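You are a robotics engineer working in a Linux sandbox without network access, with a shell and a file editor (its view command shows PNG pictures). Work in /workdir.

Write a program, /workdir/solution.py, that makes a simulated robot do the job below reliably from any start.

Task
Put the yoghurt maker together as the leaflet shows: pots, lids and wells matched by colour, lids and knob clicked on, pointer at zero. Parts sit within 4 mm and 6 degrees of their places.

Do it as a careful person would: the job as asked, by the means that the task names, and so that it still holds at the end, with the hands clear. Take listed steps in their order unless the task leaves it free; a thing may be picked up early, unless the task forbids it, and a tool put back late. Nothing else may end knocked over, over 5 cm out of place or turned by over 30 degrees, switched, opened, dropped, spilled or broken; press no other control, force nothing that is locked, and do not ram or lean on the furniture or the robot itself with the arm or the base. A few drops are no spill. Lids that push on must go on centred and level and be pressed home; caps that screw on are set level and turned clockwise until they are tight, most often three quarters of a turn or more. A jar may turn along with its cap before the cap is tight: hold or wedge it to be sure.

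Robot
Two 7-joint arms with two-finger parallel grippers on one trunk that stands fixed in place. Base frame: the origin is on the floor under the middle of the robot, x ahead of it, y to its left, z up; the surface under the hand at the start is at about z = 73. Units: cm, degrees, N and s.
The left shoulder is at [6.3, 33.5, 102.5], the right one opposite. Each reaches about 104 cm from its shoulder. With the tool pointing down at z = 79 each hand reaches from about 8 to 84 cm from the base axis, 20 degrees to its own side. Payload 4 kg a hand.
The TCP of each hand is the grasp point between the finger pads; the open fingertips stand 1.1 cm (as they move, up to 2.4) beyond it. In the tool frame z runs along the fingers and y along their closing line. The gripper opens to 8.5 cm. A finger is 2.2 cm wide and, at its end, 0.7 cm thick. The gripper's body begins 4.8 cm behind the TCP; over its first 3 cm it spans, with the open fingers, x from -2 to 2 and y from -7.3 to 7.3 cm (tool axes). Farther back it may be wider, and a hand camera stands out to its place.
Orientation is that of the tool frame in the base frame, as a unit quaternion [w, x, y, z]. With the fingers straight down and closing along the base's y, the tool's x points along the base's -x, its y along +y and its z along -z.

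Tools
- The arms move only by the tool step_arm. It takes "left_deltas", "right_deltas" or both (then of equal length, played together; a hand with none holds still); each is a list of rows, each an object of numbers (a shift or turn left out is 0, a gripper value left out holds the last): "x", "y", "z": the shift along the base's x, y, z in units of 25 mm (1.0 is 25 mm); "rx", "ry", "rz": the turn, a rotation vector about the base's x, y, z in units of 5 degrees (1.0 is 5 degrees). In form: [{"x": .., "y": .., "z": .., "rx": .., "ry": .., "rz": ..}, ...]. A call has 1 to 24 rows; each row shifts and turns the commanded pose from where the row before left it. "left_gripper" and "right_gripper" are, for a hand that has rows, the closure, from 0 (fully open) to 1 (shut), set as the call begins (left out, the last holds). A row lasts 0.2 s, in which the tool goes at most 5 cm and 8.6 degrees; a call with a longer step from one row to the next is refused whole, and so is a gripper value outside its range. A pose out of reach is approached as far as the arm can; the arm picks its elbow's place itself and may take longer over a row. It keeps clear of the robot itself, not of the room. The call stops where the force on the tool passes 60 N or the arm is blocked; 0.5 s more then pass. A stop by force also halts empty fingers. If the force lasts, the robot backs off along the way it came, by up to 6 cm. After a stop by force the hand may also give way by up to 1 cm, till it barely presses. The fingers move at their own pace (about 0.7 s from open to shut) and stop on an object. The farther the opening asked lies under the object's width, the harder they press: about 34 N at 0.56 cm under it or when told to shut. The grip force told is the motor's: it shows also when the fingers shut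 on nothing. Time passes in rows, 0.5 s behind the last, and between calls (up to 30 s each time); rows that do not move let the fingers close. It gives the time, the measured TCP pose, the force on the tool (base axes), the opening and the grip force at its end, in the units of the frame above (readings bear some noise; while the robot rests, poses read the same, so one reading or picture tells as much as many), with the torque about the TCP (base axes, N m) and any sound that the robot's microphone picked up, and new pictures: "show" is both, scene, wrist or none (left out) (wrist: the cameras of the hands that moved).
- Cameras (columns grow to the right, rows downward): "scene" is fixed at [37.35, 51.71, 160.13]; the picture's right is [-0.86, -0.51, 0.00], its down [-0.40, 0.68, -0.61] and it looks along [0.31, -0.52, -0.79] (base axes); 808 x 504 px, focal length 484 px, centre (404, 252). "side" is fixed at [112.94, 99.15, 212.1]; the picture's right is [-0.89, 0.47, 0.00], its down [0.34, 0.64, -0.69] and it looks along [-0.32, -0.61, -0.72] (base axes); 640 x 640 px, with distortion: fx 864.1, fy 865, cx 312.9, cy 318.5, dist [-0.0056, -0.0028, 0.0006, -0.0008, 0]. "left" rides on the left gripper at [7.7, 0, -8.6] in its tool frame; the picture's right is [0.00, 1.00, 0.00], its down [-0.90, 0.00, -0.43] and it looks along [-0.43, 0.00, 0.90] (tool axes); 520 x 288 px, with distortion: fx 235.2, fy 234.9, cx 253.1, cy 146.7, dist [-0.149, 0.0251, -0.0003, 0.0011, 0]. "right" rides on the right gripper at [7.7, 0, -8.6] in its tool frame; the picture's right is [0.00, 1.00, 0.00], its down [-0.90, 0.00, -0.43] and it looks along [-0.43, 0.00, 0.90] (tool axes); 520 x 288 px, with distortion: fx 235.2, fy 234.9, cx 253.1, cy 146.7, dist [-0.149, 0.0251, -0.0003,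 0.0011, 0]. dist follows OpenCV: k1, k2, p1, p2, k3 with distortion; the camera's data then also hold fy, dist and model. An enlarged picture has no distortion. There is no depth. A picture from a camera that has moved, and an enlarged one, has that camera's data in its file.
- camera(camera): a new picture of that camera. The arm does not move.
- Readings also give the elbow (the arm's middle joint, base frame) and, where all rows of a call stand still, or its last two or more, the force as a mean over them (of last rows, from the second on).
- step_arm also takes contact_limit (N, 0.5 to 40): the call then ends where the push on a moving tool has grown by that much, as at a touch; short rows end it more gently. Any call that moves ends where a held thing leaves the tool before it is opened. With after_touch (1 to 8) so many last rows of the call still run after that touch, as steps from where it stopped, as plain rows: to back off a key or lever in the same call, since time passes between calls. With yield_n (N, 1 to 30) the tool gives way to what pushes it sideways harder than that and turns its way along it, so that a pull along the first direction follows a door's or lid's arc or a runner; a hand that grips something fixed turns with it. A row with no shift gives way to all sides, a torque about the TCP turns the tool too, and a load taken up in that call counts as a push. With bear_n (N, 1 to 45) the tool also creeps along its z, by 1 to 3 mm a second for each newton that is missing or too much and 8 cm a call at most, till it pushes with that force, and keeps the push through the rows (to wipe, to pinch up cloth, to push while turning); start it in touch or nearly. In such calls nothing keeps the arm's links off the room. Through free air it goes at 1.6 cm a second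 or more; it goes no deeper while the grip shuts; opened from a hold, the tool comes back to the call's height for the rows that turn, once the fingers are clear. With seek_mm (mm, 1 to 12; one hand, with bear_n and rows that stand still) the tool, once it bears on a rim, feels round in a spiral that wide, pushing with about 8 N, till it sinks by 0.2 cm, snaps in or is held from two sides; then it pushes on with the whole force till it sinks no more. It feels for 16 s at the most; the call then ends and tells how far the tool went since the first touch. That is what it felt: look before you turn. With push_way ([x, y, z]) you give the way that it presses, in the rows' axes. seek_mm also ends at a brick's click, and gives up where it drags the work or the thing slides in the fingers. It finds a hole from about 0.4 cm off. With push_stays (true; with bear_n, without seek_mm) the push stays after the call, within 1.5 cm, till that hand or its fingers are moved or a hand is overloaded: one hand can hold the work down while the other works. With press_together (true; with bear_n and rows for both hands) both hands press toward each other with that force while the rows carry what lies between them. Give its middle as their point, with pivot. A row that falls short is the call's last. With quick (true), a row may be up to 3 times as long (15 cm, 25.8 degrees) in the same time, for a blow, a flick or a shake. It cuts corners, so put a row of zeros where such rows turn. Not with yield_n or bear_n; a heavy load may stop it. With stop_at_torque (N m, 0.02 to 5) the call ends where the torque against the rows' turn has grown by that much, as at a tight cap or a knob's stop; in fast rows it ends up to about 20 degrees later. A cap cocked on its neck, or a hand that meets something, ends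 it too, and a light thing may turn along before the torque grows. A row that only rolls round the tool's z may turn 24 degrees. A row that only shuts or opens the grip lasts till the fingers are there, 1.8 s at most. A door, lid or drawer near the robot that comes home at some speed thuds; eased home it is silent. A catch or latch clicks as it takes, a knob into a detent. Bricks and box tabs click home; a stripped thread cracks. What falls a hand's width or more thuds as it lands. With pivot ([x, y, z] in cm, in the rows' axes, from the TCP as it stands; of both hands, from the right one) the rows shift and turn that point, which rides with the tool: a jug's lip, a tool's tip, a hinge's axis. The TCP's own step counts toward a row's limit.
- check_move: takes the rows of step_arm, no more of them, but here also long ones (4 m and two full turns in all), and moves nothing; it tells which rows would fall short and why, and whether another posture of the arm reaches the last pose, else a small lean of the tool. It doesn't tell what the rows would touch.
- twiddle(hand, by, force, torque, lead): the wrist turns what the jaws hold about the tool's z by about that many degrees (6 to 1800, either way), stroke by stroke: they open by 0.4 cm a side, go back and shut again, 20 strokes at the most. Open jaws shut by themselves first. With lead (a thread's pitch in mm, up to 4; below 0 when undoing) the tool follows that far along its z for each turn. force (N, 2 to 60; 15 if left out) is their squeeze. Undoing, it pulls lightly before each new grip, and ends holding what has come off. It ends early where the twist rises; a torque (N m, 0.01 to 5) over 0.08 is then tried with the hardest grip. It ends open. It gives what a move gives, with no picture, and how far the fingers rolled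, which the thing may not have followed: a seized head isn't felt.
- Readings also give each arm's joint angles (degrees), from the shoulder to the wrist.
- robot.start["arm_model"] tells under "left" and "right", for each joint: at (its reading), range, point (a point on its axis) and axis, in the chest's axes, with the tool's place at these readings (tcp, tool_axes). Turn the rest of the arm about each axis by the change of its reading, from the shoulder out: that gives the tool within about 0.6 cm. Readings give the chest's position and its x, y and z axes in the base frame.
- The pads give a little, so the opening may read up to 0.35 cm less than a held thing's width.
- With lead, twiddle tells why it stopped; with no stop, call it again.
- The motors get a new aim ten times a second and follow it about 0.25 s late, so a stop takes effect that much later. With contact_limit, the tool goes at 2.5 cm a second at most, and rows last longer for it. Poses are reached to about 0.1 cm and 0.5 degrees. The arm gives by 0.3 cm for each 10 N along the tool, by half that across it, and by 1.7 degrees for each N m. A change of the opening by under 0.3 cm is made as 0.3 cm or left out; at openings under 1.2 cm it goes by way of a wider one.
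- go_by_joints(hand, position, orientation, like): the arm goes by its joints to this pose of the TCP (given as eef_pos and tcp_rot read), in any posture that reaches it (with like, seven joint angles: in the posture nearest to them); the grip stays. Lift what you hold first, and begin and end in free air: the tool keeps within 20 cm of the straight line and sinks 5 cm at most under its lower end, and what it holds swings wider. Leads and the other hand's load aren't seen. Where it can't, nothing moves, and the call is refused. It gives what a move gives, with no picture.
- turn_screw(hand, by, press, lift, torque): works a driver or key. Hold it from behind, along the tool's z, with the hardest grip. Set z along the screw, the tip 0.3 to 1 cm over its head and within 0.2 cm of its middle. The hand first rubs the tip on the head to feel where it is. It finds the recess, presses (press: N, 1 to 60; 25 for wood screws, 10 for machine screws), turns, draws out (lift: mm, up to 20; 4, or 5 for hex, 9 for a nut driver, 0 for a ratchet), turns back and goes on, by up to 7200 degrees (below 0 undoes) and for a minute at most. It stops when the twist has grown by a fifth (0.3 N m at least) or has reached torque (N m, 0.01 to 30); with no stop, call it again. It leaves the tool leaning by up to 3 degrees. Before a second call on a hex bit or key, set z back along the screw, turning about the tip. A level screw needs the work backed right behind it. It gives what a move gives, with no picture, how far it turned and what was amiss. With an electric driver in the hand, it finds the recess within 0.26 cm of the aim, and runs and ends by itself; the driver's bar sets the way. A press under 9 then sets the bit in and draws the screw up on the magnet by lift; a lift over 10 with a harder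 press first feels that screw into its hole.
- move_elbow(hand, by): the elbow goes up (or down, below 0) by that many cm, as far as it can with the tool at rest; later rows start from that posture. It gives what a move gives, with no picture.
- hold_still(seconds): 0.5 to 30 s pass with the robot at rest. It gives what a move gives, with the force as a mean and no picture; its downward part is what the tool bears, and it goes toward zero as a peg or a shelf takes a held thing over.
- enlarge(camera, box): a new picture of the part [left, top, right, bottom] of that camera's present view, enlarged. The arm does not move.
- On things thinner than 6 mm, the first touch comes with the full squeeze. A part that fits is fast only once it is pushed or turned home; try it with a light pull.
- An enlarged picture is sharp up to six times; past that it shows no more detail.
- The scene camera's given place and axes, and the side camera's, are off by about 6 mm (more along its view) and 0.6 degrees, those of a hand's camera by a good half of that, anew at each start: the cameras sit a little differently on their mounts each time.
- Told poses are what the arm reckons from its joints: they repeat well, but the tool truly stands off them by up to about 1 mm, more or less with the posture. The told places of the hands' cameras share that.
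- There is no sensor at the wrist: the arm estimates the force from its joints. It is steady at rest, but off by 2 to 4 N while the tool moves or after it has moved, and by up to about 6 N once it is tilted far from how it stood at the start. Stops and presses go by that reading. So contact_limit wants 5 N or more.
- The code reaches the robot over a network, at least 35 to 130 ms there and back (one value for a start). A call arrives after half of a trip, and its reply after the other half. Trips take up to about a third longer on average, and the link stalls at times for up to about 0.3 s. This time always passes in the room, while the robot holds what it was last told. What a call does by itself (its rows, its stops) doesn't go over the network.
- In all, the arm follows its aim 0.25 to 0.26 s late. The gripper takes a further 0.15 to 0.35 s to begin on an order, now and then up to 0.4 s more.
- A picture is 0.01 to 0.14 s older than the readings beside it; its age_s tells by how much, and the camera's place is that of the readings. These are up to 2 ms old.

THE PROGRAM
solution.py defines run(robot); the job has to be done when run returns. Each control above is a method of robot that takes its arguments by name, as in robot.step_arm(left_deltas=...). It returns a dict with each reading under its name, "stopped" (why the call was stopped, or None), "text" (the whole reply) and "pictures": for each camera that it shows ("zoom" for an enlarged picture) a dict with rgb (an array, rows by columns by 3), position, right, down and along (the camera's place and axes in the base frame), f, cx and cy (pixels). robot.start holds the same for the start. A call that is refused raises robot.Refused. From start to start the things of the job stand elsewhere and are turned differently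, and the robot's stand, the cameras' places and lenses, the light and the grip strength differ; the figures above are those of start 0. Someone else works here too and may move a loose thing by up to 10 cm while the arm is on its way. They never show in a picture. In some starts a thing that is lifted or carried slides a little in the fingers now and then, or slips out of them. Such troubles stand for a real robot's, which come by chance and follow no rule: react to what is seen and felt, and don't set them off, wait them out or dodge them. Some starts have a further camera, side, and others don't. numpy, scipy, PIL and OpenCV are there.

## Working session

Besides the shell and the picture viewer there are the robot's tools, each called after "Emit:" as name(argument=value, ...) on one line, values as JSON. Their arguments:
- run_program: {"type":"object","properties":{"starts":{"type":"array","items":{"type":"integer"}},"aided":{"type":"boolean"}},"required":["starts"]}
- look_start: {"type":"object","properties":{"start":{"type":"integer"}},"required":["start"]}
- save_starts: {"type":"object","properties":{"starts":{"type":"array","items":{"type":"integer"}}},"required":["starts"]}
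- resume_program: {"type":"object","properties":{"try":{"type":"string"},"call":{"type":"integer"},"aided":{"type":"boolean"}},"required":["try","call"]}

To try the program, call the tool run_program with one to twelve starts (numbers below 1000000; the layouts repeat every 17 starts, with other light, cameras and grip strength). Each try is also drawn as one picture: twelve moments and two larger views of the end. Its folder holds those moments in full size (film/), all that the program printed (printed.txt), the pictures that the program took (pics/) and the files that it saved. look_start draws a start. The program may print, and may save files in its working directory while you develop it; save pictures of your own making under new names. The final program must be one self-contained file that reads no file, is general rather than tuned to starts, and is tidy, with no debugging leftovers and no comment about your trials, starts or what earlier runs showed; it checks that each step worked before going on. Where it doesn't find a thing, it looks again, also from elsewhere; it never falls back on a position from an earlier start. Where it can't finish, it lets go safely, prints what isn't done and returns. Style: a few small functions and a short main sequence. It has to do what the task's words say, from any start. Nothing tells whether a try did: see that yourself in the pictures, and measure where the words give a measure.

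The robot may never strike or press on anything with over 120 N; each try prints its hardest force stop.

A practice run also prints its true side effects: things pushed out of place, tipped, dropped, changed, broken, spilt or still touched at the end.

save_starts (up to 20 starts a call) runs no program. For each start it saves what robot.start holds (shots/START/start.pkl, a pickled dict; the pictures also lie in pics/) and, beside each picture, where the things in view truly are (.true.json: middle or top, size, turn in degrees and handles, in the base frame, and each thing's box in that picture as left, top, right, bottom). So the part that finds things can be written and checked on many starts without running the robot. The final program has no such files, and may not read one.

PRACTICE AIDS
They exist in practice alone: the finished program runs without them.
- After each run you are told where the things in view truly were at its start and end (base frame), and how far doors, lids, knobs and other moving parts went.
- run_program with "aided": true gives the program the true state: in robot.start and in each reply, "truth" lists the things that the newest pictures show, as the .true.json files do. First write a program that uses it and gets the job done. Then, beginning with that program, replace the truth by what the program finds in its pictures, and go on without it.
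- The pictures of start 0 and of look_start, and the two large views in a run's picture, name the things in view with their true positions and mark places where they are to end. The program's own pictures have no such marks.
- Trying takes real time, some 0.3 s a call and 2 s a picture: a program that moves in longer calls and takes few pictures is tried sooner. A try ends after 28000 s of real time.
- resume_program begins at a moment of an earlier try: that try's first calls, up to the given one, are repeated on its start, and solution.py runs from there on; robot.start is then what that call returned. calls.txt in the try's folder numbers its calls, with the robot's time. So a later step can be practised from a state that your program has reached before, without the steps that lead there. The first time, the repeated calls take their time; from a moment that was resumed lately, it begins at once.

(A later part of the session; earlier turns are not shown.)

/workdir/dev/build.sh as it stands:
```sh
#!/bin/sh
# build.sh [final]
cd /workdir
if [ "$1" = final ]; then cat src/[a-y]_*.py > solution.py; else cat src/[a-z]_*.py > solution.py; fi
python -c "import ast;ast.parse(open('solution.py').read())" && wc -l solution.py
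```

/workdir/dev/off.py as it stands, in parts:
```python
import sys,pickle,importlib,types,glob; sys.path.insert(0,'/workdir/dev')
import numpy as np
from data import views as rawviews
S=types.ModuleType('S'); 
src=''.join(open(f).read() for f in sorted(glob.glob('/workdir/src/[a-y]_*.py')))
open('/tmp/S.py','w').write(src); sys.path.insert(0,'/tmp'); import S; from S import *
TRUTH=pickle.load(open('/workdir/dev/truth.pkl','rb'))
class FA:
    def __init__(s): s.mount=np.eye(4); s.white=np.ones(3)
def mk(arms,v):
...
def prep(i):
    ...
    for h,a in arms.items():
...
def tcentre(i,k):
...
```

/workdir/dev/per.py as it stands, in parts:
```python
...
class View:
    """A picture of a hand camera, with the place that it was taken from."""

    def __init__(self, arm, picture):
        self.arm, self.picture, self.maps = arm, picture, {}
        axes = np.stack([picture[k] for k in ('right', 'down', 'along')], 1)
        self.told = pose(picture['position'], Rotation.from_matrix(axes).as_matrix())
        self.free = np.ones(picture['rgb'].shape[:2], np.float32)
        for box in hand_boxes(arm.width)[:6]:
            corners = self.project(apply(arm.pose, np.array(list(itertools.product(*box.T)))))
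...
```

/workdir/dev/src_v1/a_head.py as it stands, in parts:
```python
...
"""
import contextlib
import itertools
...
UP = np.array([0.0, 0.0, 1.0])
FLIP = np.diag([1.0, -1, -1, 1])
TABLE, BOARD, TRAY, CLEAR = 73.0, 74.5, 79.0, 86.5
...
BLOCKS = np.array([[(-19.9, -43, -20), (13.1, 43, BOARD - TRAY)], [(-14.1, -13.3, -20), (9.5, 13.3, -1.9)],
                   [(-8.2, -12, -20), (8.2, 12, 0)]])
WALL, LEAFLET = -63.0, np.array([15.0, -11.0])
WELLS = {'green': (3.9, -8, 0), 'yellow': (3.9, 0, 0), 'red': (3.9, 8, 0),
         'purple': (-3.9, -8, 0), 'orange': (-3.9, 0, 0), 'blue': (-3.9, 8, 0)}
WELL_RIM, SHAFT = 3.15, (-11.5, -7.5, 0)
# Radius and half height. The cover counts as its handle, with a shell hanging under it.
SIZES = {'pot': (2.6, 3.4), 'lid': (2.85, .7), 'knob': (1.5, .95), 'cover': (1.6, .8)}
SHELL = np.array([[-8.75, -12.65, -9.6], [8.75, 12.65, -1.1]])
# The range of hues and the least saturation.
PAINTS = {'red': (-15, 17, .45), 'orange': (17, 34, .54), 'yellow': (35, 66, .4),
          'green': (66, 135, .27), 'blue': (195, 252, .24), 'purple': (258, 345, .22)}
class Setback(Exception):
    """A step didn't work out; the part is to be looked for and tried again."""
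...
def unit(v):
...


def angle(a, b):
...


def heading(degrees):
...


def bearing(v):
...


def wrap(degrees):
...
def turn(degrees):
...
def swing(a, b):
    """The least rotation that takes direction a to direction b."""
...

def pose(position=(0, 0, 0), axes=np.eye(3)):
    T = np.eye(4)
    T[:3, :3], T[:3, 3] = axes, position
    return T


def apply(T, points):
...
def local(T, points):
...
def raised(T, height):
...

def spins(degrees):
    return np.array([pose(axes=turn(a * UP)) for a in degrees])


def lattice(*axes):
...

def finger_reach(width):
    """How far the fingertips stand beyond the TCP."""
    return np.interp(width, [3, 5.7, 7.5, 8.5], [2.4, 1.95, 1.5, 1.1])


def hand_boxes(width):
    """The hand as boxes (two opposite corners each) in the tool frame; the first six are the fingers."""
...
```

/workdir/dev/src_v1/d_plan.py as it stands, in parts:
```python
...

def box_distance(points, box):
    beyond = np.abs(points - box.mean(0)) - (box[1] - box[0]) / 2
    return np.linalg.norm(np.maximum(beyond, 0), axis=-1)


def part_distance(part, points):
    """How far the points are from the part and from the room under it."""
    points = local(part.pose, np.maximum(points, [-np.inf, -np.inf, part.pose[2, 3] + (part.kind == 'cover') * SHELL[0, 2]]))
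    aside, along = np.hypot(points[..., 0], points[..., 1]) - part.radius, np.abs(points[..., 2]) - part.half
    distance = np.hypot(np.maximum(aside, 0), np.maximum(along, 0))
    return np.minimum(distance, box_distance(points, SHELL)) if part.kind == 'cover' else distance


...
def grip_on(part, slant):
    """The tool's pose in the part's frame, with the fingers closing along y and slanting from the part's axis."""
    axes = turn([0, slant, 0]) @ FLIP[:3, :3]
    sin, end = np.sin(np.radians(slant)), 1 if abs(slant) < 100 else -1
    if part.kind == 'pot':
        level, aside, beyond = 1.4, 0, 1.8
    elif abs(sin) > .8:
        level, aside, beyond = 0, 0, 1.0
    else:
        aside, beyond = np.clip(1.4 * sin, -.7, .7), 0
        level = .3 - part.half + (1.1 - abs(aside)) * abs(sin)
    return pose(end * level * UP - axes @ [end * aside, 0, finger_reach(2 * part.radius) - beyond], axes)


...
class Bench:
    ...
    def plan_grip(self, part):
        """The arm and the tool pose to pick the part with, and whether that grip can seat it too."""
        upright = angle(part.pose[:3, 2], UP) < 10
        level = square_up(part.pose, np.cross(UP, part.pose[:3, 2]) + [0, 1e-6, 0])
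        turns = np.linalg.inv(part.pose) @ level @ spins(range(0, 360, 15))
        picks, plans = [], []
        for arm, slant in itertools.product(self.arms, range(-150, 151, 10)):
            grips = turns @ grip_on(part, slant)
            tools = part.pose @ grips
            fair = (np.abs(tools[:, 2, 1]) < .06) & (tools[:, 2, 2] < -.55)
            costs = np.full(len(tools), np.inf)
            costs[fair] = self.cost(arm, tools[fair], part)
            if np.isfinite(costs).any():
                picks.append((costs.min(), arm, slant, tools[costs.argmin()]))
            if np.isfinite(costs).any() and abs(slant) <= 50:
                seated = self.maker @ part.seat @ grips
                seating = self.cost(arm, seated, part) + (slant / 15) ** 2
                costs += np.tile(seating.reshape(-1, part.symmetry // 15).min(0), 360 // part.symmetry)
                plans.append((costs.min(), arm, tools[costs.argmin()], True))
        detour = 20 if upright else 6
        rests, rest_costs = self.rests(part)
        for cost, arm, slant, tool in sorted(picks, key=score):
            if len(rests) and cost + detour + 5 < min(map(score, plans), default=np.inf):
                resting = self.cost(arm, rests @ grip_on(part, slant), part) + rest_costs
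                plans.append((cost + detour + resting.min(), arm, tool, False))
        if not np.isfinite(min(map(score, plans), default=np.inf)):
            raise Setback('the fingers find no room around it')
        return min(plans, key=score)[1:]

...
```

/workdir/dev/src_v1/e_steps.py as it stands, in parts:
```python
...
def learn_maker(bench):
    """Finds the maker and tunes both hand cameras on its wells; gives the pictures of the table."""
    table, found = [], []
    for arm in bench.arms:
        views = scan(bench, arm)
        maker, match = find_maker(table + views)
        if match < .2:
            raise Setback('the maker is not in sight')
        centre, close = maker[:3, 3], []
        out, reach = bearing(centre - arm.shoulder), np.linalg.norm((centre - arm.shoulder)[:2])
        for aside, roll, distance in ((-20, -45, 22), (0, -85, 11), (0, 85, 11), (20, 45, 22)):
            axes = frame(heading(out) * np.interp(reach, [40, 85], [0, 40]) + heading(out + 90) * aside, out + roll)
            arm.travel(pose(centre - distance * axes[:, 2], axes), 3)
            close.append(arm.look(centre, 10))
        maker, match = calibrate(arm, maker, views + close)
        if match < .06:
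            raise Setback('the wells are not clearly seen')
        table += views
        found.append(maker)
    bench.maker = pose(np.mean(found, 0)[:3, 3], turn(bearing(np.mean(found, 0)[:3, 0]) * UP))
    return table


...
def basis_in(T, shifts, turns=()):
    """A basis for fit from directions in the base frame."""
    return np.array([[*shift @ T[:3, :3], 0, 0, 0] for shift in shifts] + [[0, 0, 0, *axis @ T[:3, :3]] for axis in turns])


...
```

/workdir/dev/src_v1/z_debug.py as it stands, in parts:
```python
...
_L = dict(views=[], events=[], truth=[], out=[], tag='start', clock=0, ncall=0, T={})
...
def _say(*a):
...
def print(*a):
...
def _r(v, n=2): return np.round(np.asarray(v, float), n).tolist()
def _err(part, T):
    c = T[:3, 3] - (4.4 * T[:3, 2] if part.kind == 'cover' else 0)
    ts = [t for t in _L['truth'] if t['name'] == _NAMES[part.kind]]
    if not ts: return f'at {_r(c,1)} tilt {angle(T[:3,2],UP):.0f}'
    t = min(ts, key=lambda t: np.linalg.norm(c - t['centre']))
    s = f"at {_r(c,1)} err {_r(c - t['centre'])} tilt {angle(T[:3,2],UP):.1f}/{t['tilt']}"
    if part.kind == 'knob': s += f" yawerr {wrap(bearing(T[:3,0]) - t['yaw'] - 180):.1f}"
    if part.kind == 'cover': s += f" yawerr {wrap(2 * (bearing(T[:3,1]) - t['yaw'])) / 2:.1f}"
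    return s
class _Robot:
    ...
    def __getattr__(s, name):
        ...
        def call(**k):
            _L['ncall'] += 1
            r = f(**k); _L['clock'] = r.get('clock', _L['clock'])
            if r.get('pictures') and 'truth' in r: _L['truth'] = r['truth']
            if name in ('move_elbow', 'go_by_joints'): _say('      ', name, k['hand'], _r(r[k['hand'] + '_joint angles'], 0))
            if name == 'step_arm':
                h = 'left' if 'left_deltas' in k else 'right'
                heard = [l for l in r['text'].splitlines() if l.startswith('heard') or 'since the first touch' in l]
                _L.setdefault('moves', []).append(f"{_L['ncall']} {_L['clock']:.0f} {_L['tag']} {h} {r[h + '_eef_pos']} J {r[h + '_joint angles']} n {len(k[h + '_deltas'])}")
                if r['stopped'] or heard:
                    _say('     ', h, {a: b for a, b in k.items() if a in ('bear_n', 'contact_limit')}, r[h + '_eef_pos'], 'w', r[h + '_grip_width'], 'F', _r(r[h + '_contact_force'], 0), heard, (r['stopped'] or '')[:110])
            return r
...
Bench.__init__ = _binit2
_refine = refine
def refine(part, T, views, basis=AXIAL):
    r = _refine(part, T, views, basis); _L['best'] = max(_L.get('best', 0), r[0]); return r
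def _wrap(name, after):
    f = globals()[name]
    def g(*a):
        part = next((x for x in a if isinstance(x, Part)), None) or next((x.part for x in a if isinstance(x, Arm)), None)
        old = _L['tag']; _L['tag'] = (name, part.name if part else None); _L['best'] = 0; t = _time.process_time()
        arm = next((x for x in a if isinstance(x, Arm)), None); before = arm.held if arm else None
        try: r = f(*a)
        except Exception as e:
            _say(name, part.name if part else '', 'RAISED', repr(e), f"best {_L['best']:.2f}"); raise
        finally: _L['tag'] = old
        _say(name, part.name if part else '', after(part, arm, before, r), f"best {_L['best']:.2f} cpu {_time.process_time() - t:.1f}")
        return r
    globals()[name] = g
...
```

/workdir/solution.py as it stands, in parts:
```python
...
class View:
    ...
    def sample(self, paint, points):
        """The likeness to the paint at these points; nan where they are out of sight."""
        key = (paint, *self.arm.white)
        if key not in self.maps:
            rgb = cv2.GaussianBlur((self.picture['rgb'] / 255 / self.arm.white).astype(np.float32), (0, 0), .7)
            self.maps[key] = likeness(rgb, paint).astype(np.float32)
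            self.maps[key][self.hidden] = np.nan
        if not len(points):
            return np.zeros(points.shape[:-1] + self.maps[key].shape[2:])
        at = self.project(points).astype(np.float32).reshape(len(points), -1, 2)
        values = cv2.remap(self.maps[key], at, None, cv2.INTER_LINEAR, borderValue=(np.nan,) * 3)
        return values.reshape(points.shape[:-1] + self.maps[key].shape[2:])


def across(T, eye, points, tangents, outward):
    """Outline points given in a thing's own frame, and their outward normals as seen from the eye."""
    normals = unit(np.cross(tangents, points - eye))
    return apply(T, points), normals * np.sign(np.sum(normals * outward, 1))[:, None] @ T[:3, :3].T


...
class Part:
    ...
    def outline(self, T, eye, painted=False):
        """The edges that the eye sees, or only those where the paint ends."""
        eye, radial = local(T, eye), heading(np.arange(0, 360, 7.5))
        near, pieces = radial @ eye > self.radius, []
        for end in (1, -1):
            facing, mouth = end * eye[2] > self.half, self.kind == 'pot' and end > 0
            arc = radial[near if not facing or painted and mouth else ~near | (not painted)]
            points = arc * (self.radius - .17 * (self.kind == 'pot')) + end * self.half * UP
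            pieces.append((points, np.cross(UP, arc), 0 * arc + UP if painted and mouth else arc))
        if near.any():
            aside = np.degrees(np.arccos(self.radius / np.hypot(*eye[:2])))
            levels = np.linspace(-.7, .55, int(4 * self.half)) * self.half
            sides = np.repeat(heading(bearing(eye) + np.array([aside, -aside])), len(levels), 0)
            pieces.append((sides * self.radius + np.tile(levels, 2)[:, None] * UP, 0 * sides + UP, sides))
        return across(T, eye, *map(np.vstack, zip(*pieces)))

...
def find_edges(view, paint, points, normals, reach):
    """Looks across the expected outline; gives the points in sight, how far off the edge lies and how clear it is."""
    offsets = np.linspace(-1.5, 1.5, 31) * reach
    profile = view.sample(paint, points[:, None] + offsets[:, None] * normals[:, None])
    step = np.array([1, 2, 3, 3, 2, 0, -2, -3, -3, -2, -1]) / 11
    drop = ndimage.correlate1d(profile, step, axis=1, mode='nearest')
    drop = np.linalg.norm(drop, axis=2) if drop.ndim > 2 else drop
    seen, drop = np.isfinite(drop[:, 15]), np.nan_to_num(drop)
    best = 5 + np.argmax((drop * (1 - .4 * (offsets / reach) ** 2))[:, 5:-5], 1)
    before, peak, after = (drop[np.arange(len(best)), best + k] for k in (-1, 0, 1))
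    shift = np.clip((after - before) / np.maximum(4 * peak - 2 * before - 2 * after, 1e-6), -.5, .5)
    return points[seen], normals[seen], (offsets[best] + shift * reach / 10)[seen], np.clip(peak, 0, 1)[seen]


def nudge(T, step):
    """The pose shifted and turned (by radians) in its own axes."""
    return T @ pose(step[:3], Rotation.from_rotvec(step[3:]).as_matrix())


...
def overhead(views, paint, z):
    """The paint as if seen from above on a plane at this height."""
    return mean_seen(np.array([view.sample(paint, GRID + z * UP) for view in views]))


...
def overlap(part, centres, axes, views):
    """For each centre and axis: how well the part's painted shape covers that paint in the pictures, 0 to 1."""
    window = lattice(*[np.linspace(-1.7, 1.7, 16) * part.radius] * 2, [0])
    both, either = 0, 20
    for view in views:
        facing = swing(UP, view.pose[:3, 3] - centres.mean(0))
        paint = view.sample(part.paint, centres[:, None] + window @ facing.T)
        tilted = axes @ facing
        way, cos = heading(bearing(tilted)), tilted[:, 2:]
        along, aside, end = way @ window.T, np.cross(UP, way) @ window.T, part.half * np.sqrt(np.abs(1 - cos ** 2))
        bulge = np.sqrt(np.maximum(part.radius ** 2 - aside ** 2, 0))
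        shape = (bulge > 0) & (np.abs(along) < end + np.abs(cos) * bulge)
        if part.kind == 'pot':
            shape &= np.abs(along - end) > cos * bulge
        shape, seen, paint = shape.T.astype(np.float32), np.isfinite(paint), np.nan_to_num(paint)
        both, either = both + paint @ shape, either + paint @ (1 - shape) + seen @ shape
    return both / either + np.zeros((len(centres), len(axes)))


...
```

View /tmp/m.png

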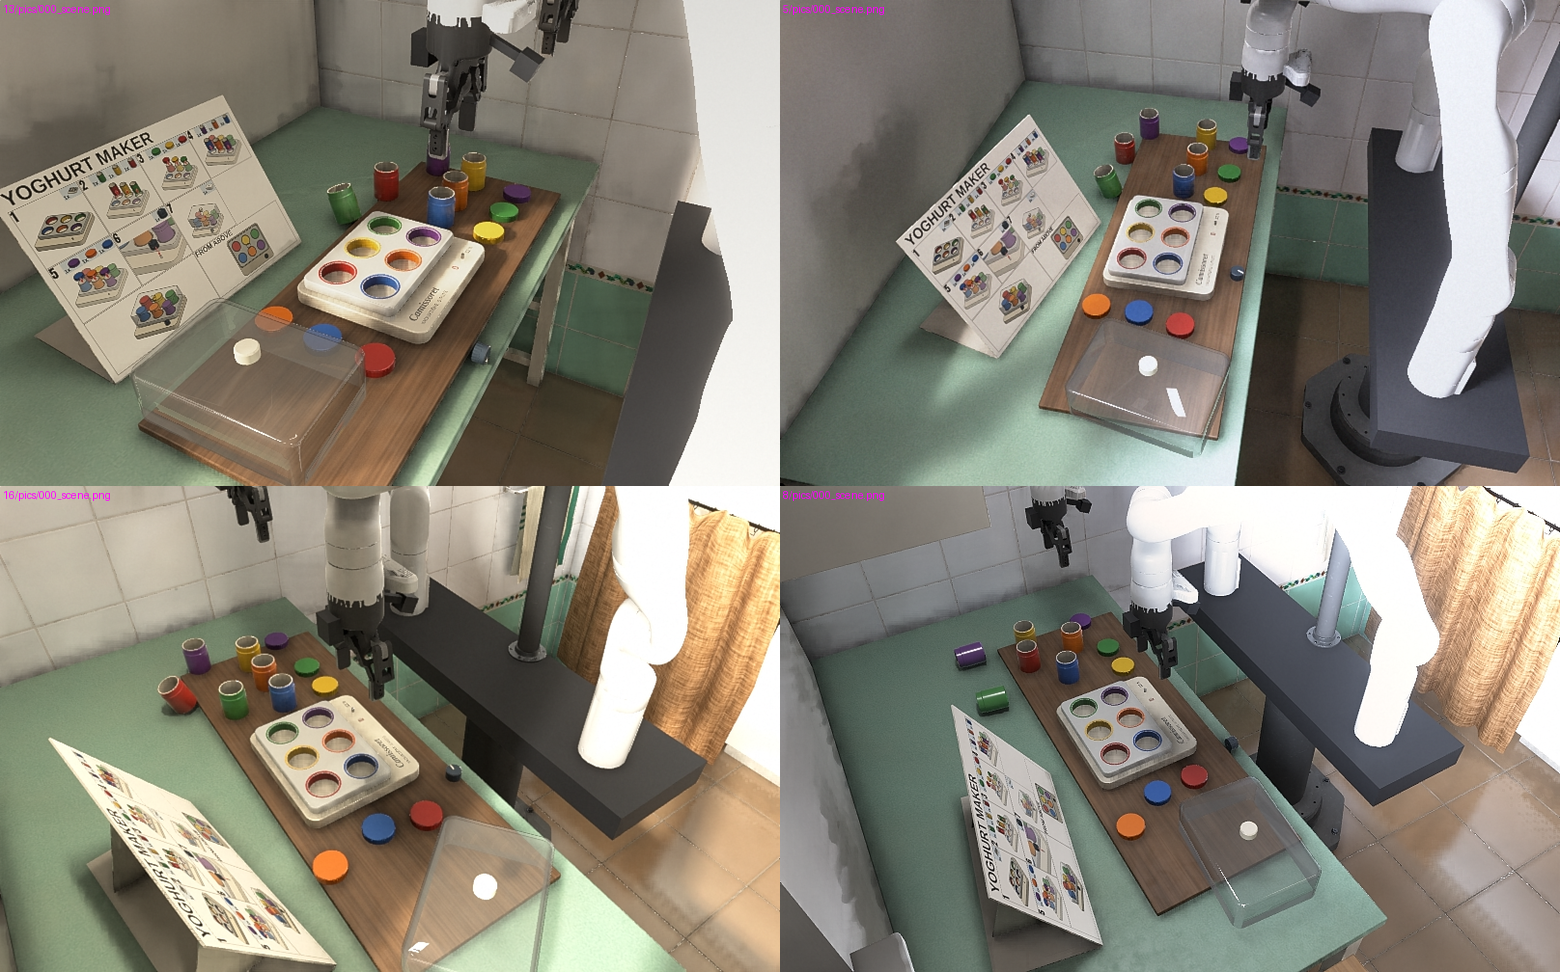

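```bash
cd /workdir; rm src/[b-e]_*.py
python - <<'EOF'
p='src/a_head.py'; s=open(p).read()
a=s.index("# Radius and half height."); b=s.index("# The range of hues")
s=s[:a]+s[b:]
s=s.replace('''def finger_reach(width):''','''def box_distance(points, box):
    beyond = np.abs(points - box.mean(0)) - (box[1] - box[0]) / 2
    return np.linalg.norm(np.maximum(beyond, 0), axis=-1)


def score(candidate):
    return candidate[0]


def finger_reach(width):''')
s=s.replace('''def spins(degrees):
    return np.array([pose(axes=turn(a * UP)) for a in degrees])
''','''def spin(degrees):
    return pose(axes=turn(degrees * UP))


def spins(step):
    return np.array([spin(degrees) for degrees in range(0, 360, step)])
''')
open(p,'w').write(s)
EOF
cat > src/b_see.py <<'EOF'
# ---------------------------------------------------------------- seeing

# What a fit may change: each row is a shift and a turn in the thing's own axes.
FREE = np.eye(6)
FLAT, AXIAL, SHIFTS, TURNS = FREE[[0, 1, 5]], FREE[:5], FREE[:3], FREE[3:]
GRID = lattice(np.arange(20, 95, .5), np.arange(-75, 75, .5), [0]).reshape(150, 300, 3)


def likeness(rgb, paint):
    """How much each pixel looks like the paint; 'any' keeps all three colours, for edges of any kind."""
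    hue, saturation, value = cv2.split(cv2.cvtColor(rgb, cv2.COLOR_RGB2HSV))
    if paint in PAINTS:
        first, last, least = PAINTS[paint]
        glare = np.clip((value - .8) / .15, 0, 1)  # overexposure yellows and pales a colour
        inside = (last - first) / 2 - np.abs(wrap(hue - 7 * glare - (first + last) / 2))
        return np.clip(.5 + inside / 4, 0, 1) * np.clip(.5 + (saturation * (1 + .4 * glare) - least) / .14, 0, 1)
    if paint == 'slate':
        blueness = (rgb[..., 2] - rgb[..., :2].max(2)) / (value + .1)
        return np.clip([.4 + 8 * blueness, (.55 - saturation) * 10, (.85 - value) * 5], 0, 1).prod(0)
    return {'white': 5 * rgb.min(2), 'dark': 1 - rgb.min(2), 'any': 5 * rgb}[paint]


class View:
    """A picture of a hand camera, with the place that it was taken from."""

    def __init__(self, arm, picture):
        self.arm, self.picture, self.maps = arm, picture, {}
        axes = np.stack([picture[key] for key in ('right', 'down', 'along')], 1)
        self.told = pose(picture['position'], Rotation.from_matrix(axes).as_matrix())
        fingers = np.zeros(picture['rgb'].shape[:2], np.uint8)
        for box in hand_boxes(arm.width)[:6]:
            corners = self.project(apply(arm.pose, lattice(*box.T)))
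            cv2.fillConvexPoly(fingers, cv2.convexHull(np.clip(corners, -5000, 5000).astype(np.int32)), 1)
        self.hidden = cv2.dilate(fingers, np.ones((7, 7))) > 0

    @property
    def pose(self):
        return self.told @ self.arm.mount

    def project(self, points):
        p, seen = self.picture, local(self.pose, points)
        x, y = np.moveaxis(seen[..., :2] / np.maximum(seen[..., 2:], .1), -1, 0)
        k1, k2, p1, p2, k3 = p.get('dist', np.zeros(5))
        r2 = x * x + y * y
        scale = 1 + r2 * (k1 + r2 * (k2 + r2 * k3))
        x, y = x * scale + 2 * p1 * x * y + p2 * (r2 + 2 * x * x), y * scale + p1 * (r2 + 2 * y * y) + 2 * p2 * x * y
        return np.stack([p['f'] * x + p['cx'], p.get('fy', p['f']) * y + p['cy']], -1) - .5

    def sample(self, paint, points):
        """The likeness to the paint at these points; nan where they are out of sight."""
        key = (paint, *self.arm.white)
        if key not in self.maps:
            rgb = cv2.GaussianBlur((self.picture['rgb'] / 255 / self.arm.white).astype(np.float32), (0, 0), .7)
            self.maps[key] = likeness(rgb, paint).astype(np.float32)
            self.maps[key][self.hidden] = np.nan
        shape = points.shape[:-1] + self.maps[key].shape[2:]
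        if not len(points):
            return np.zeros(shape)
        at = self.project(points).astype(np.float32).reshape(len(points), -1, 2)
        return cv2.remap(self.maps[key], at, None, cv2.INTER_LINEAR, borderValue=(np.nan,) * 3).reshape(shape)


def mean_seen(values, axis=0, doubt=.5):
    return np.nansum(values, axis) / (np.isfinite(values).sum(axis) + doubt)


def overhead(views, paint, z):
    """The paint as if seen from above on a plane at this height."""
    return mean_seen(np.array([view.sample(paint, GRID + z * UP) for view in views]))


def across(T, eye, points, tangents, outward):
    """Outline points given in a thing's own frame, and their outward normals as seen from the eye."""
    normals = unit(np.cross(tangents, points - local(T, eye)))
    return apply(T, points), normals * np.sign(np.sum(normals * outward, 1))[:, None] @ T[:3, :3].T


def rings(radius, centres):
    """The outline of level rings, as a function of the pose and the eye."""
    radial = np.tile(heading(np.arange(0, 360, 15.0)), (len(centres), 1))
    points = np.repeat(centres, 24, 0) + radius * radial
    return lambda T, eye: across(T, eye, points, np.cross(UP, radial), radial)


def find_edges(view, paint, points, normals, reach):
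    """Looks across the expected outline; gives the points in sight, how far off the edge lies and how clear it is."""
    offsets = np.linspace(-1.5, 1.5, 31) * reach
    profile = view.sample(paint, points[:, None] + offsets[:, None] * normals[:, None])
    step = np.array([1, 2, 3, 3, 2, 0, -2, -3, -3, -2, -1]) / 11
    drop = ndimage.correlate1d(profile, step, axis=1, mode='nearest')
    drop = np.linalg.norm(drop, axis=2) if drop.ndim > 2 else drop
    seen, drop = np.isfinite(drop[:, 15]), np.nan_to_num(drop)
    best = 5 + np.argmax((drop * (1 - .4 * (offsets / reach) ** 2))[:, 5:-5], 1)
    before, peak, after = (drop[np.arange(len(best)), best + k] for k in (-1, 0, 1))
    shift = np.clip((after - before) / np.maximum(4 * peak - 2 * before - 2 * after, 1e-6), -.5, .5)
    return points[seen], normals[seen], (offsets[best] + shift * reach / 10)[seen], np.clip(peak, 0, 1)[seen]


def nudge(T, step):
    """The pose shifted and turned (by radians) in its own axes."""
    return T @ pose(step[:3], Rotation.from_rotvec(step[3:]).as_matrix())


def slopes(T, points, normals):
    normals = normals @ T[:3, :3]
    return np.hstack([normals, np.cross(local(T, points), normals)])


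def basis_in(T, shifts, turns=()):
    """A basis for fit from directions in the base frame."""
    return np.array([[*way @ T[:3, :3], 0, 0, 0] for way in shifts] + [[0, 0, 0, *way @ T[:3, :3]] for way in turns])


def fit(T, outline, paint, views, reaches, basis, calibrate=False):
    """Moves a pose within the basis till its outline lies on the pictures' edges; gives the match (0 to 1) and it."""
    for reach in reaches:
        found = []
        for view in views:
            points, normals, offset, clear = find_edges(view, paint, *outline(T, view.pose[:3, 3]), reach)
            rows = np.hstack([slopes(T, points, normals) @ basis.T, -calibrate * slopes(view.pose, points, normals)])
            found.append((rows, offset, clear))
        rows, offset, clear = map(np.concatenate, zip(*found))
        if len(rows) < 12:
            return 0.0, T
        step = np.zeros(rows.shape[1])
        for scale in (1, .5, .3, .3):
            weighted = rows.T * (clear / (1 + ((offset - rows @ step) / (scale * reach)) ** 2)) ** 2
            step = np.linalg.solve(weighted @ rows + .1 * np.eye(len(step)), weighted @ offset)
        T = nudge(T, step[:-6] @ basis)
        views[0].arm.mount = nudge(views[0].arm.mount, step[-6:])
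    return float(np.mean(clear * (np.abs(offset - rows @ step) < reach / 2))), T


def fit_wells(maker, views, calibrate=False):
    outline = rings(WELL_RIM, list(WELLS.values()))
    return fit(maker, outline, 'dark', views, (1, .8, .6, .4, .3, .2, .2, .2), FLAT, calibrate)


def find_maker(views):
    """Searches the pictures for the six coloured wells; gives the maker's pose."""
    ring = np.abs(np.hypot(*np.mgrid[-9:10, -9:10]) / 2 - 2.75) < .5
    kernel = ring / ring.sum() - ~ring / (~ring).sum()
    ringed = {paint: np.maximum(cv2.filter2D(overhead(views, paint, TRAY), -1, kernel), 0) ** .5 for paint in WELLS}
    best = (0, 0, 0)
    for yaw in range(-180, 180, 4):
        match = np.mean([np.roll(ringed[paint], np.round(-2 * turn(yaw * UP) @ well)[:2].astype(int), (0, 1))
                         for paint, well in WELLS.items()], 0)
        best = max(best, (match.max(), match.argmax(), yaw))
    if best[0] < .2:
        raise Setback('the maker is not in sight')
    return fit_wells(pose(GRID.reshape(-1, 3)[best[1]] + TRAY * UP) @ spin(best[2]), views)[1]


def calibrate(arm, maker, views):
    """Learns from the tray how the arm's camera sits and tints; gives the maker's pose."""
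    match, maker = fit_wells(maker, views, calibrate=True)
    if match < .06:
        arm.mount = np.eye(4)
        raise Setback('the wells are not clearly seen')
    blank = apply(maker, lattice([-.5, 0, .5], np.arange(-10, 10.1, .5), [0]))
    colours = np.vstack([cv2.remap(view.picture['rgb'], view.project(blank).astype(np.float32)[None], None, 1)[0]
                         for view in views])
    colours = colours[(colours.min(1) > 60) & (colours.max(1) < 250)]
    if len(colours) > 30:
        arm.white = np.median(colours / colours.mean(1, keepdims=True), 0)
    return maker


EOF
cat > src/c_parts.py <<'EOF'
# ---------------------------------------------------------------- the parts

class Part:
    """A round part: pose is where it was last seen, seat is its place in the maker's frame."""
    radius = half = foot = 0  # half its height, and how far under its middle it stands
    symmetry, snaps, hollow, leeway = 15, False, False, .55

    def __init__(self, paint, seat, under=None):
        self.paint, self.seat, self.under, self.opening = paint, seat, under, 2 * self.radius + 1.4
        self.name = (paint + ' ') * (paint in PAINTS) + type(self).__name__.lower()
        self.pose, self.clicked, self.done = None, False, False

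    def lowest(self, centre, axis):
        return centre[..., 2] - self.half * np.abs(axis[..., 2]) - self.radius * np.hypot(axis[..., 0], axis[..., 1])

    def distance(self, points):
        """How far the points are from the part and from the room under it."""
        points = local(self.pose, np.maximum(points, [-np.inf, -np.inf, self.pose[2, 3]]))
        aside, along = np.hypot(points[..., 0], points[..., 1]) - self.radius, np.abs(points[..., 2]) - self.half
        return np.hypot(np.maximum(aside, 0), np.maximum(along, 0))

    def grip(self, slant):
        """The tool's pose in the part's frame, with the fingers closing along y and slanting from the part's axis."""
        axes = turn([0, slant, 0]) @ FLIP[:3, :3]
        sin, end = np.sin(np.radians(slant)), 1 if abs(slant) < 100 else -1
        if self.hollow:
            level, aside, beyond = 1.4, 0, 1.8
        elif abs(sin) > .8:
            level, aside, beyond = 0, 0, 1.0
        else:
            aside, beyond = np.clip(1.4 * sin, -.7, .7), 0
            level = .3 - self.half + (1.1 - abs(aside)) * abs(sin)
        return pose(end * level * UP - axes @ [end * aside, 0, finger_reach(2 * self.radius) - beyond], axes)

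    def outline(self, T, eye, painted=False):
        """The edges that the eye sees, or only those where the paint ends."""
        radial, spot = heading(np.arange(0, 360, 7.5)), local(T, eye)
        near, pieces = radial @ spot > self.radius, []
        for end in (1, -1):
            facing, mouth = end * spot[2] > self.half, painted and self.hollow and end > 0
            arc = radial[near if mouth or not facing else ~near | (not painted)]
            points = arc * (self.radius - .17 * self.hollow) + end * self.half * UP
            pieces.append((points, np.cross(UP, arc), 0 * arc + UP if mouth else arc))
        if near.any():
            aside = np.degrees(np.arccos(self.radius / np.hypot(*spot[:2])))
            levels = np.linspace(-.7, .55, int(4 * self.half)) * self.half
            sides = np.repeat(heading(bearing(spot) + np.array([aside, -aside])), len(levels), 0)
            pieces.append((sides * self.radius + np.tile(levels, 2)[:, None] * UP, 0 * sides + UP, sides))
        return across(T, eye, *map(np.vstack, zip(*pieces)))

    def overlap(self, centres, axes, views):
        """For each centre and axis: how well the part's painted shape covers that paint in the pictures, 0 to 1."""
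        window = lattice(*[np.linspace(-1.7, 1.7, 16) * self.radius] * 2, [0])
        both, either = np.zeros((len(centres), len(axes))), 20
        for view in views:
            facing = swing(UP, view.pose[:3, 3] - centres.mean(0))
            paint = view.sample(self.paint, centres[:, None] + window @ facing.T)
            tilted = axes @ facing
            way, cos = heading(bearing(tilted)), tilted[:, 2:]
            along, aside, end = way @ window.T, np.cross(UP, way) @ window.T, self.half * np.sqrt(np.abs(1 - cos ** 2))
            bulge = np.sqrt(np.maximum(self.radius ** 2 - aside ** 2, 0))
            shape = (bulge > 0) & (np.abs(along) < end + np.abs(cos) * bulge)
            if self.hollow:
                shape &= np.abs(along - end) > cos * bulge
            shape, seen, paint = shape.T.astype(np.float32), np.isfinite(paint), np.nan_to_num(paint)
            both, either = both + paint @ shape, either + paint @ (1 - shape) + seen @ shape
        return both / either

    def fit_edges(self, T, views, basis):
        pixel = np.median([np.linalg.norm(view.pose[:3, 3] - T[:3, 3]) / view.picture['f'] for view in views])
        return fit(T, self.outline, 'any', views, np.maximum([.5, .4, .3, .25, .2, .15, .15], 2.5 * pixel), basis)

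    def refine(self, T, views, basis=AXIAL):
        """Fits the outline, first to the paint and then to any edge; gives a score from 0 to 1 and the pose."""
        _, T = fit(T, lambda T, eye: self.outline(T, eye, True), self.paint, views,
                   np.array([.4, .3, .25, .2]) * self.radius, basis if self.paint in PAINTS else basis[:3])
        match, T = self.fit_edges(T, views, basis)
        return np.sqrt(match * self.overlap(T[None, :3, 3], T[None, :3, 2], views).item()), T

    def search(self, views, region):
        """The poses in which the part may lie within this region of the grid, each with its score."""
        seen = overhead(views, self.paint, BOARD + self.half)
        patch = ndimage.gaussian_filter(seen, 1.2 * self.radius) - ndimage.gaussian_filter(seen, 4 * self.radius)
        peaks = (patch == ndimage.maximum_filter(patch, 9)) & (patch > .02) & region
        return self.search_near(views, GRID[peaks][np.argsort(-patch[peaks])[:6]])

    def search_near(self, views, spots):
        around = heading(np.arange(0, 360, 30))
        axes = unit(np.vstack([UP, -UP, around, around[::2] + 2 * UP, around[1::2] + .8 * UP]))
        shifts, guesses = lattice(*[np.linspace(-1, 1, 7) * self.radius] * 2, np.arange(TABLE + .7, 84, .75)), []
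        for spot in spots:
            centres = spot * [1, 1, 0] + shifts
            near = [view for view in views if np.isfinite(view.sample(self.paint, centres[::20])).any()]
            scores = self.overlap(centres, axes, near) * (self.lowest(centres[:, None], axes) > TABLE - .5)
            for rank, axis in enumerate([0, *np.argsort(-scores.max(0))[:6]] if near else []):
                T = pose(centres[scores[:, axis].argmax()], swing(UP, axes[axis]))
                guesses.append((scores[:, axis].max() - .04 * rank, T, near))
        found = [self.refine(T, near) for _, T, near in sorted(guesses, key=score, reverse=True)[:8]]
        return [(match, T if T[2, 2] > 0 or self.hollow else T @ FLIP) for match, T in found]

    def measure(self, views):
        """The score and the exact pose from close pictures of the place where the part was seen."""
        match, T = self.refine(self.pose, views)
        if match < .6 or self.paint not in PAINTS:
            match, T = max([(match + .03, T), *self.search_near(views, [self.pose[:3, 3]])], key=score)
        if angle(T[:3, 2], UP) < 10:
            T = self.refine(pose(T[:3, 3], swing(T[:3, 2], UP) @ T[:3, :3]), views, SHIFTS)[1]
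            for level in (TABLE, BOARD):
                if abs(T[2, 3] - self.foot - level) < .4:
                    T[2, 3] = level + self.foot
        return match, T

    def in_hand(self, view, T, tool):
        """The pose of the held part, which was T unless the picture shows that it has slid in the fingers."""
        x, y, z = tool[:3, :3].T
        still = fit(T, self.outline, 'any', [view], (.15, .15), basis_in(T, (x, z), (y,)))
        guesses = [pose(along * z + aside * x) @ T @ pose(axes=turn(tilt * y @ T[:3, :3]))
                   for along, aside, tilt in itertools.product((0, .8), (-.4, .4), (0, -15, 15))]
        slid = max((self.fit_edges(guess, [view], basis_in(guess, (x, z), (y,))) for guess in guesses), key=score)
        return slid[1] if slid[0] > still[0] + .15 else T


class Pot(Part):
    radius, half, foot, hollow = 2.6, 3.4, 3.4, True


class Lid(Part):
    radius, half, foot, snaps = 2.85, .7, .7, True


class Knob(Part):
    radius, half, foot, snaps, symmetry = 1.5, .9, .9, True, 360

    def pointer(self, T, views):
        """How clearly the white pointer shows on the top, and the pose spun till its x runs along the pointer."""
        def light(T, points):
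            return np.array([view.sample('white', apply(T, points + (self.half + .05) * UP)) / 5 for view in views])

        views = [view for view in views if angle(local(T, view.pose[:3, 3]), UP) < 76]
        if not views:
            return .13, T
        along, aside = np.linspace(.35, 1.15, 9), np.linspace(-.45, .45, 31)
        spokes = mean_seen(light(T, heading(np.arange(0, 360, 3.0))[:, None] * along[:, None]), (0, 2), 1e-3)
        T = T @ spin(3 * ndimage.uniform_filter1d(spokes, 7, mode='wrap').argmax())
        bar = np.nan_to_num(light(T, lattice(along, aside, [0]))).reshape(-1, 9, 31)
        bar = np.maximum(bar - (np.median(bar, 2, keepdims=True) + bar.max(2, keepdims=True)) / 2, 1e-6)
        slope = np.polyfit(along, np.mean(bar @ aside / bar.sum(2), 0), 1)[0]
        return spokes.max() - np.median(spokes), T @ spin(np.degrees(np.arctan(slope)))

    def measure(self, views):
        match, T = super().measure(views)
        return match, max(self.pointer(T, views), self.pointer(T @ FLIP, views), key=score)[1]

    def in_hand(self, view, T, tool):
        T = super().in_hand(view, T, tool)
        clear, turned = self.pointer(T, [view])
        return turned if clear > .08 else T


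class Cover(Part):
    """The clear cover counts as its white handle, with the shell hanging under it."""
    radius, half, foot, symmetry, leeway = 1.6, .8, 9.6, 180, .3
    shell = np.array([[-8.75, -12.65, -9.6], [8.75, 12.65, -1.1]])

    def lowest(self, centre, axis):
        return centre[..., 2] - self.foot - 1

    def distance(self, points):
        return np.minimum(super().distance(points), box_distance(local(self.pose, points), self.shell))

    def shell_outline(self, T, eye):
        corners = np.array([(1, 1), (-1, 1), (-1, -1), (1, -1)]) * (self.shell[1, :2] - .1)
        sides = np.roll(corners, -1, 0) - corners
        ring = (corners + np.linspace(.15, .85, 16)[:, None, None] * sides).reshape(-1, 2)
        points = np.vstack([np.c_[ring, np.full(64, z)] for z in self.shell[:, 2] - [.2, .65]])
        return across(T, eye, points, np.tile(np.c_[sides, np.zeros(4)], (32, 1)), points * [1, 1, 0])

    def refine(self, T, views, basis=SHIFTS):
        white, T = fit(T, rings(self.radius, [self.half * UP]), self.paint, views, (1, .8, .6, .4, .3), basis)
        match, T = self.fit_edges(T, views, basis)
        return np.sqrt(white * match), T

    def align(self, T, views):
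        """Turns the pose about the handle till the shell's edges match."""
        guesses = [fit(T @ spin(yaw), self.shell_outline, 'any', views, (.8, .4), FREE[5:]) for yaw in range(0, 180, 8)]
        return fit(max(guesses, key=score)[1], self.shell_outline, 'any', views, (.8, .6, .4, .3, .3), TURNS)[1]

    def search(self, views, region):
        """Looks for a white disc that all pictures show in the same place."""
        radius, guesses = np.hypot(*np.mgrid[-5:6, -5:6]) / 2, []
        disc, ring = np.uint8(radius < 1.1), np.uint8(np.abs(radius - 2.4) < .3)
        for z in np.arange(TABLE + self.foot + .4, 91, .7):
            lights = [view.sample(self.paint, GRID + z * UP) for view in views]
            contrasts = [cv2.erode(np.nan_to_num(light, nan=9), disc) - cv2.dilate(np.nan_to_num(light), ring) + 0 * light
                         for light in lights]
            contrast = mean_seen(np.clip(contrasts, 0, .7), doubt=1.5) * region
            guesses.append((contrast.max(), pose(GRID.reshape(-1, 3)[contrast.argmax()] + (z - self.half) * UP)))
        contrast, T = max(guesses, key=score)
        match, T = self.refine(T, views)
        return [(match, self.align(T, views))] if contrast > .05 else []

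    def measure(self, views):
        match, T = self.refine(self.pose, views)
        near = np.linalg.norm((GRID - self.pose[:3, 3])[..., :2], axis=-1) < 12
        match, T = max([(match + .05, self.align(T, views)), *self.search(views, near)], key=score)
        if angle(T[:3, 2], UP) < 2.5:
            T = pose(T[:3, 3], swing(T[:3, 2], UP) @ T[:3, :3])
        return match, self.refine(T, views)[1]

    def in_hand(self, view, T, tool):
        return T


def leaflet_order():
    parts = []
    for row in (list(WELLS)[:3], list(WELLS)[3:]):
        pots = [Pot(paint, pose(WELLS[paint] + 1.5 * UP)) for paint in row]
        parts += pots + [Lid(pot.paint, raised(pot.seat, 3), under=pot) for pot in pots]
    return parts + [Knob('slate', pose(SHAFT - .9 * UP) @ spin(90)), Cover('white', pose(7.7 * UP))]


EOF
cat > src/d_arm.py <<'EOF'
# ---------------------------------------------------------------- moving

def frame(lean, yaw):
    """Tool axes with the fingers down and the camera toward yaw, then leant by a level vector of degrees."""
    return turn(np.cross(lean, UP)) @ turn(yaw * UP) @ FLIP[:3, :3]


def lean_and_yaw(T):
    lean = unit(T[:3, 2] * [1, 1, 0]) * angle(T[:3, 2], -UP)
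    return lean, bearing(turn(np.cross(UP, lean)) @ T[:3, 0])


class Arm:
    """One arm with its camera; part is what it holds, and held is that part's pose in the tool frame."""

    def __init__(self, robot, name):
        self.robot, self.name = robot, name
        model = robot.start['arm_model'][name]
        joints = np.array([*model['point'], model['tcp']])
        self.shoulder = robot.start['chest position'] + joints[1]
        self.links = np.linalg.norm(np.diff(joints[1::2], axis=0), axis=1)
        self.roll_sign = np.sign(np.dot(model['axis'][6], joints[6] - joints[7]))
        self.home = pose((45, 1.25 * self.shoulder[1], 103), frame(0 * UP, 0))
        self.mount, self.white, self.part, self.held = np.eye(4), np.ones(3), None, None
        self.read(robot.start)
        self.first_pose, self.first_view = self.pose, View(self, robot.start['pictures'][name])

    def read(self, reply):
        axes = Rotation.from_quat(np.roll(reply[self.name + '_tcp_rot'], -1)).as_matrix()
        self.pose, self.width = pose(reply[self.name + '_eef_pos'], axes), reply[self.name + '_grip_width']
        self.joints, self.elbow = reply[self.name + '_joint angles'], reply[self.name + '_elbow'] - self.shoulder
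        self.heard = ' '.join(line for line in reply['text'].splitlines() if line.startswith('heard'))

    def step(self, rows=({},), **options):
        """One call of step_arm; gives why it stopped, or None."""
        reply = self.robot.step_arm(**{self.name + '_deltas': list(rows)}, **options)
        self.read(reply)
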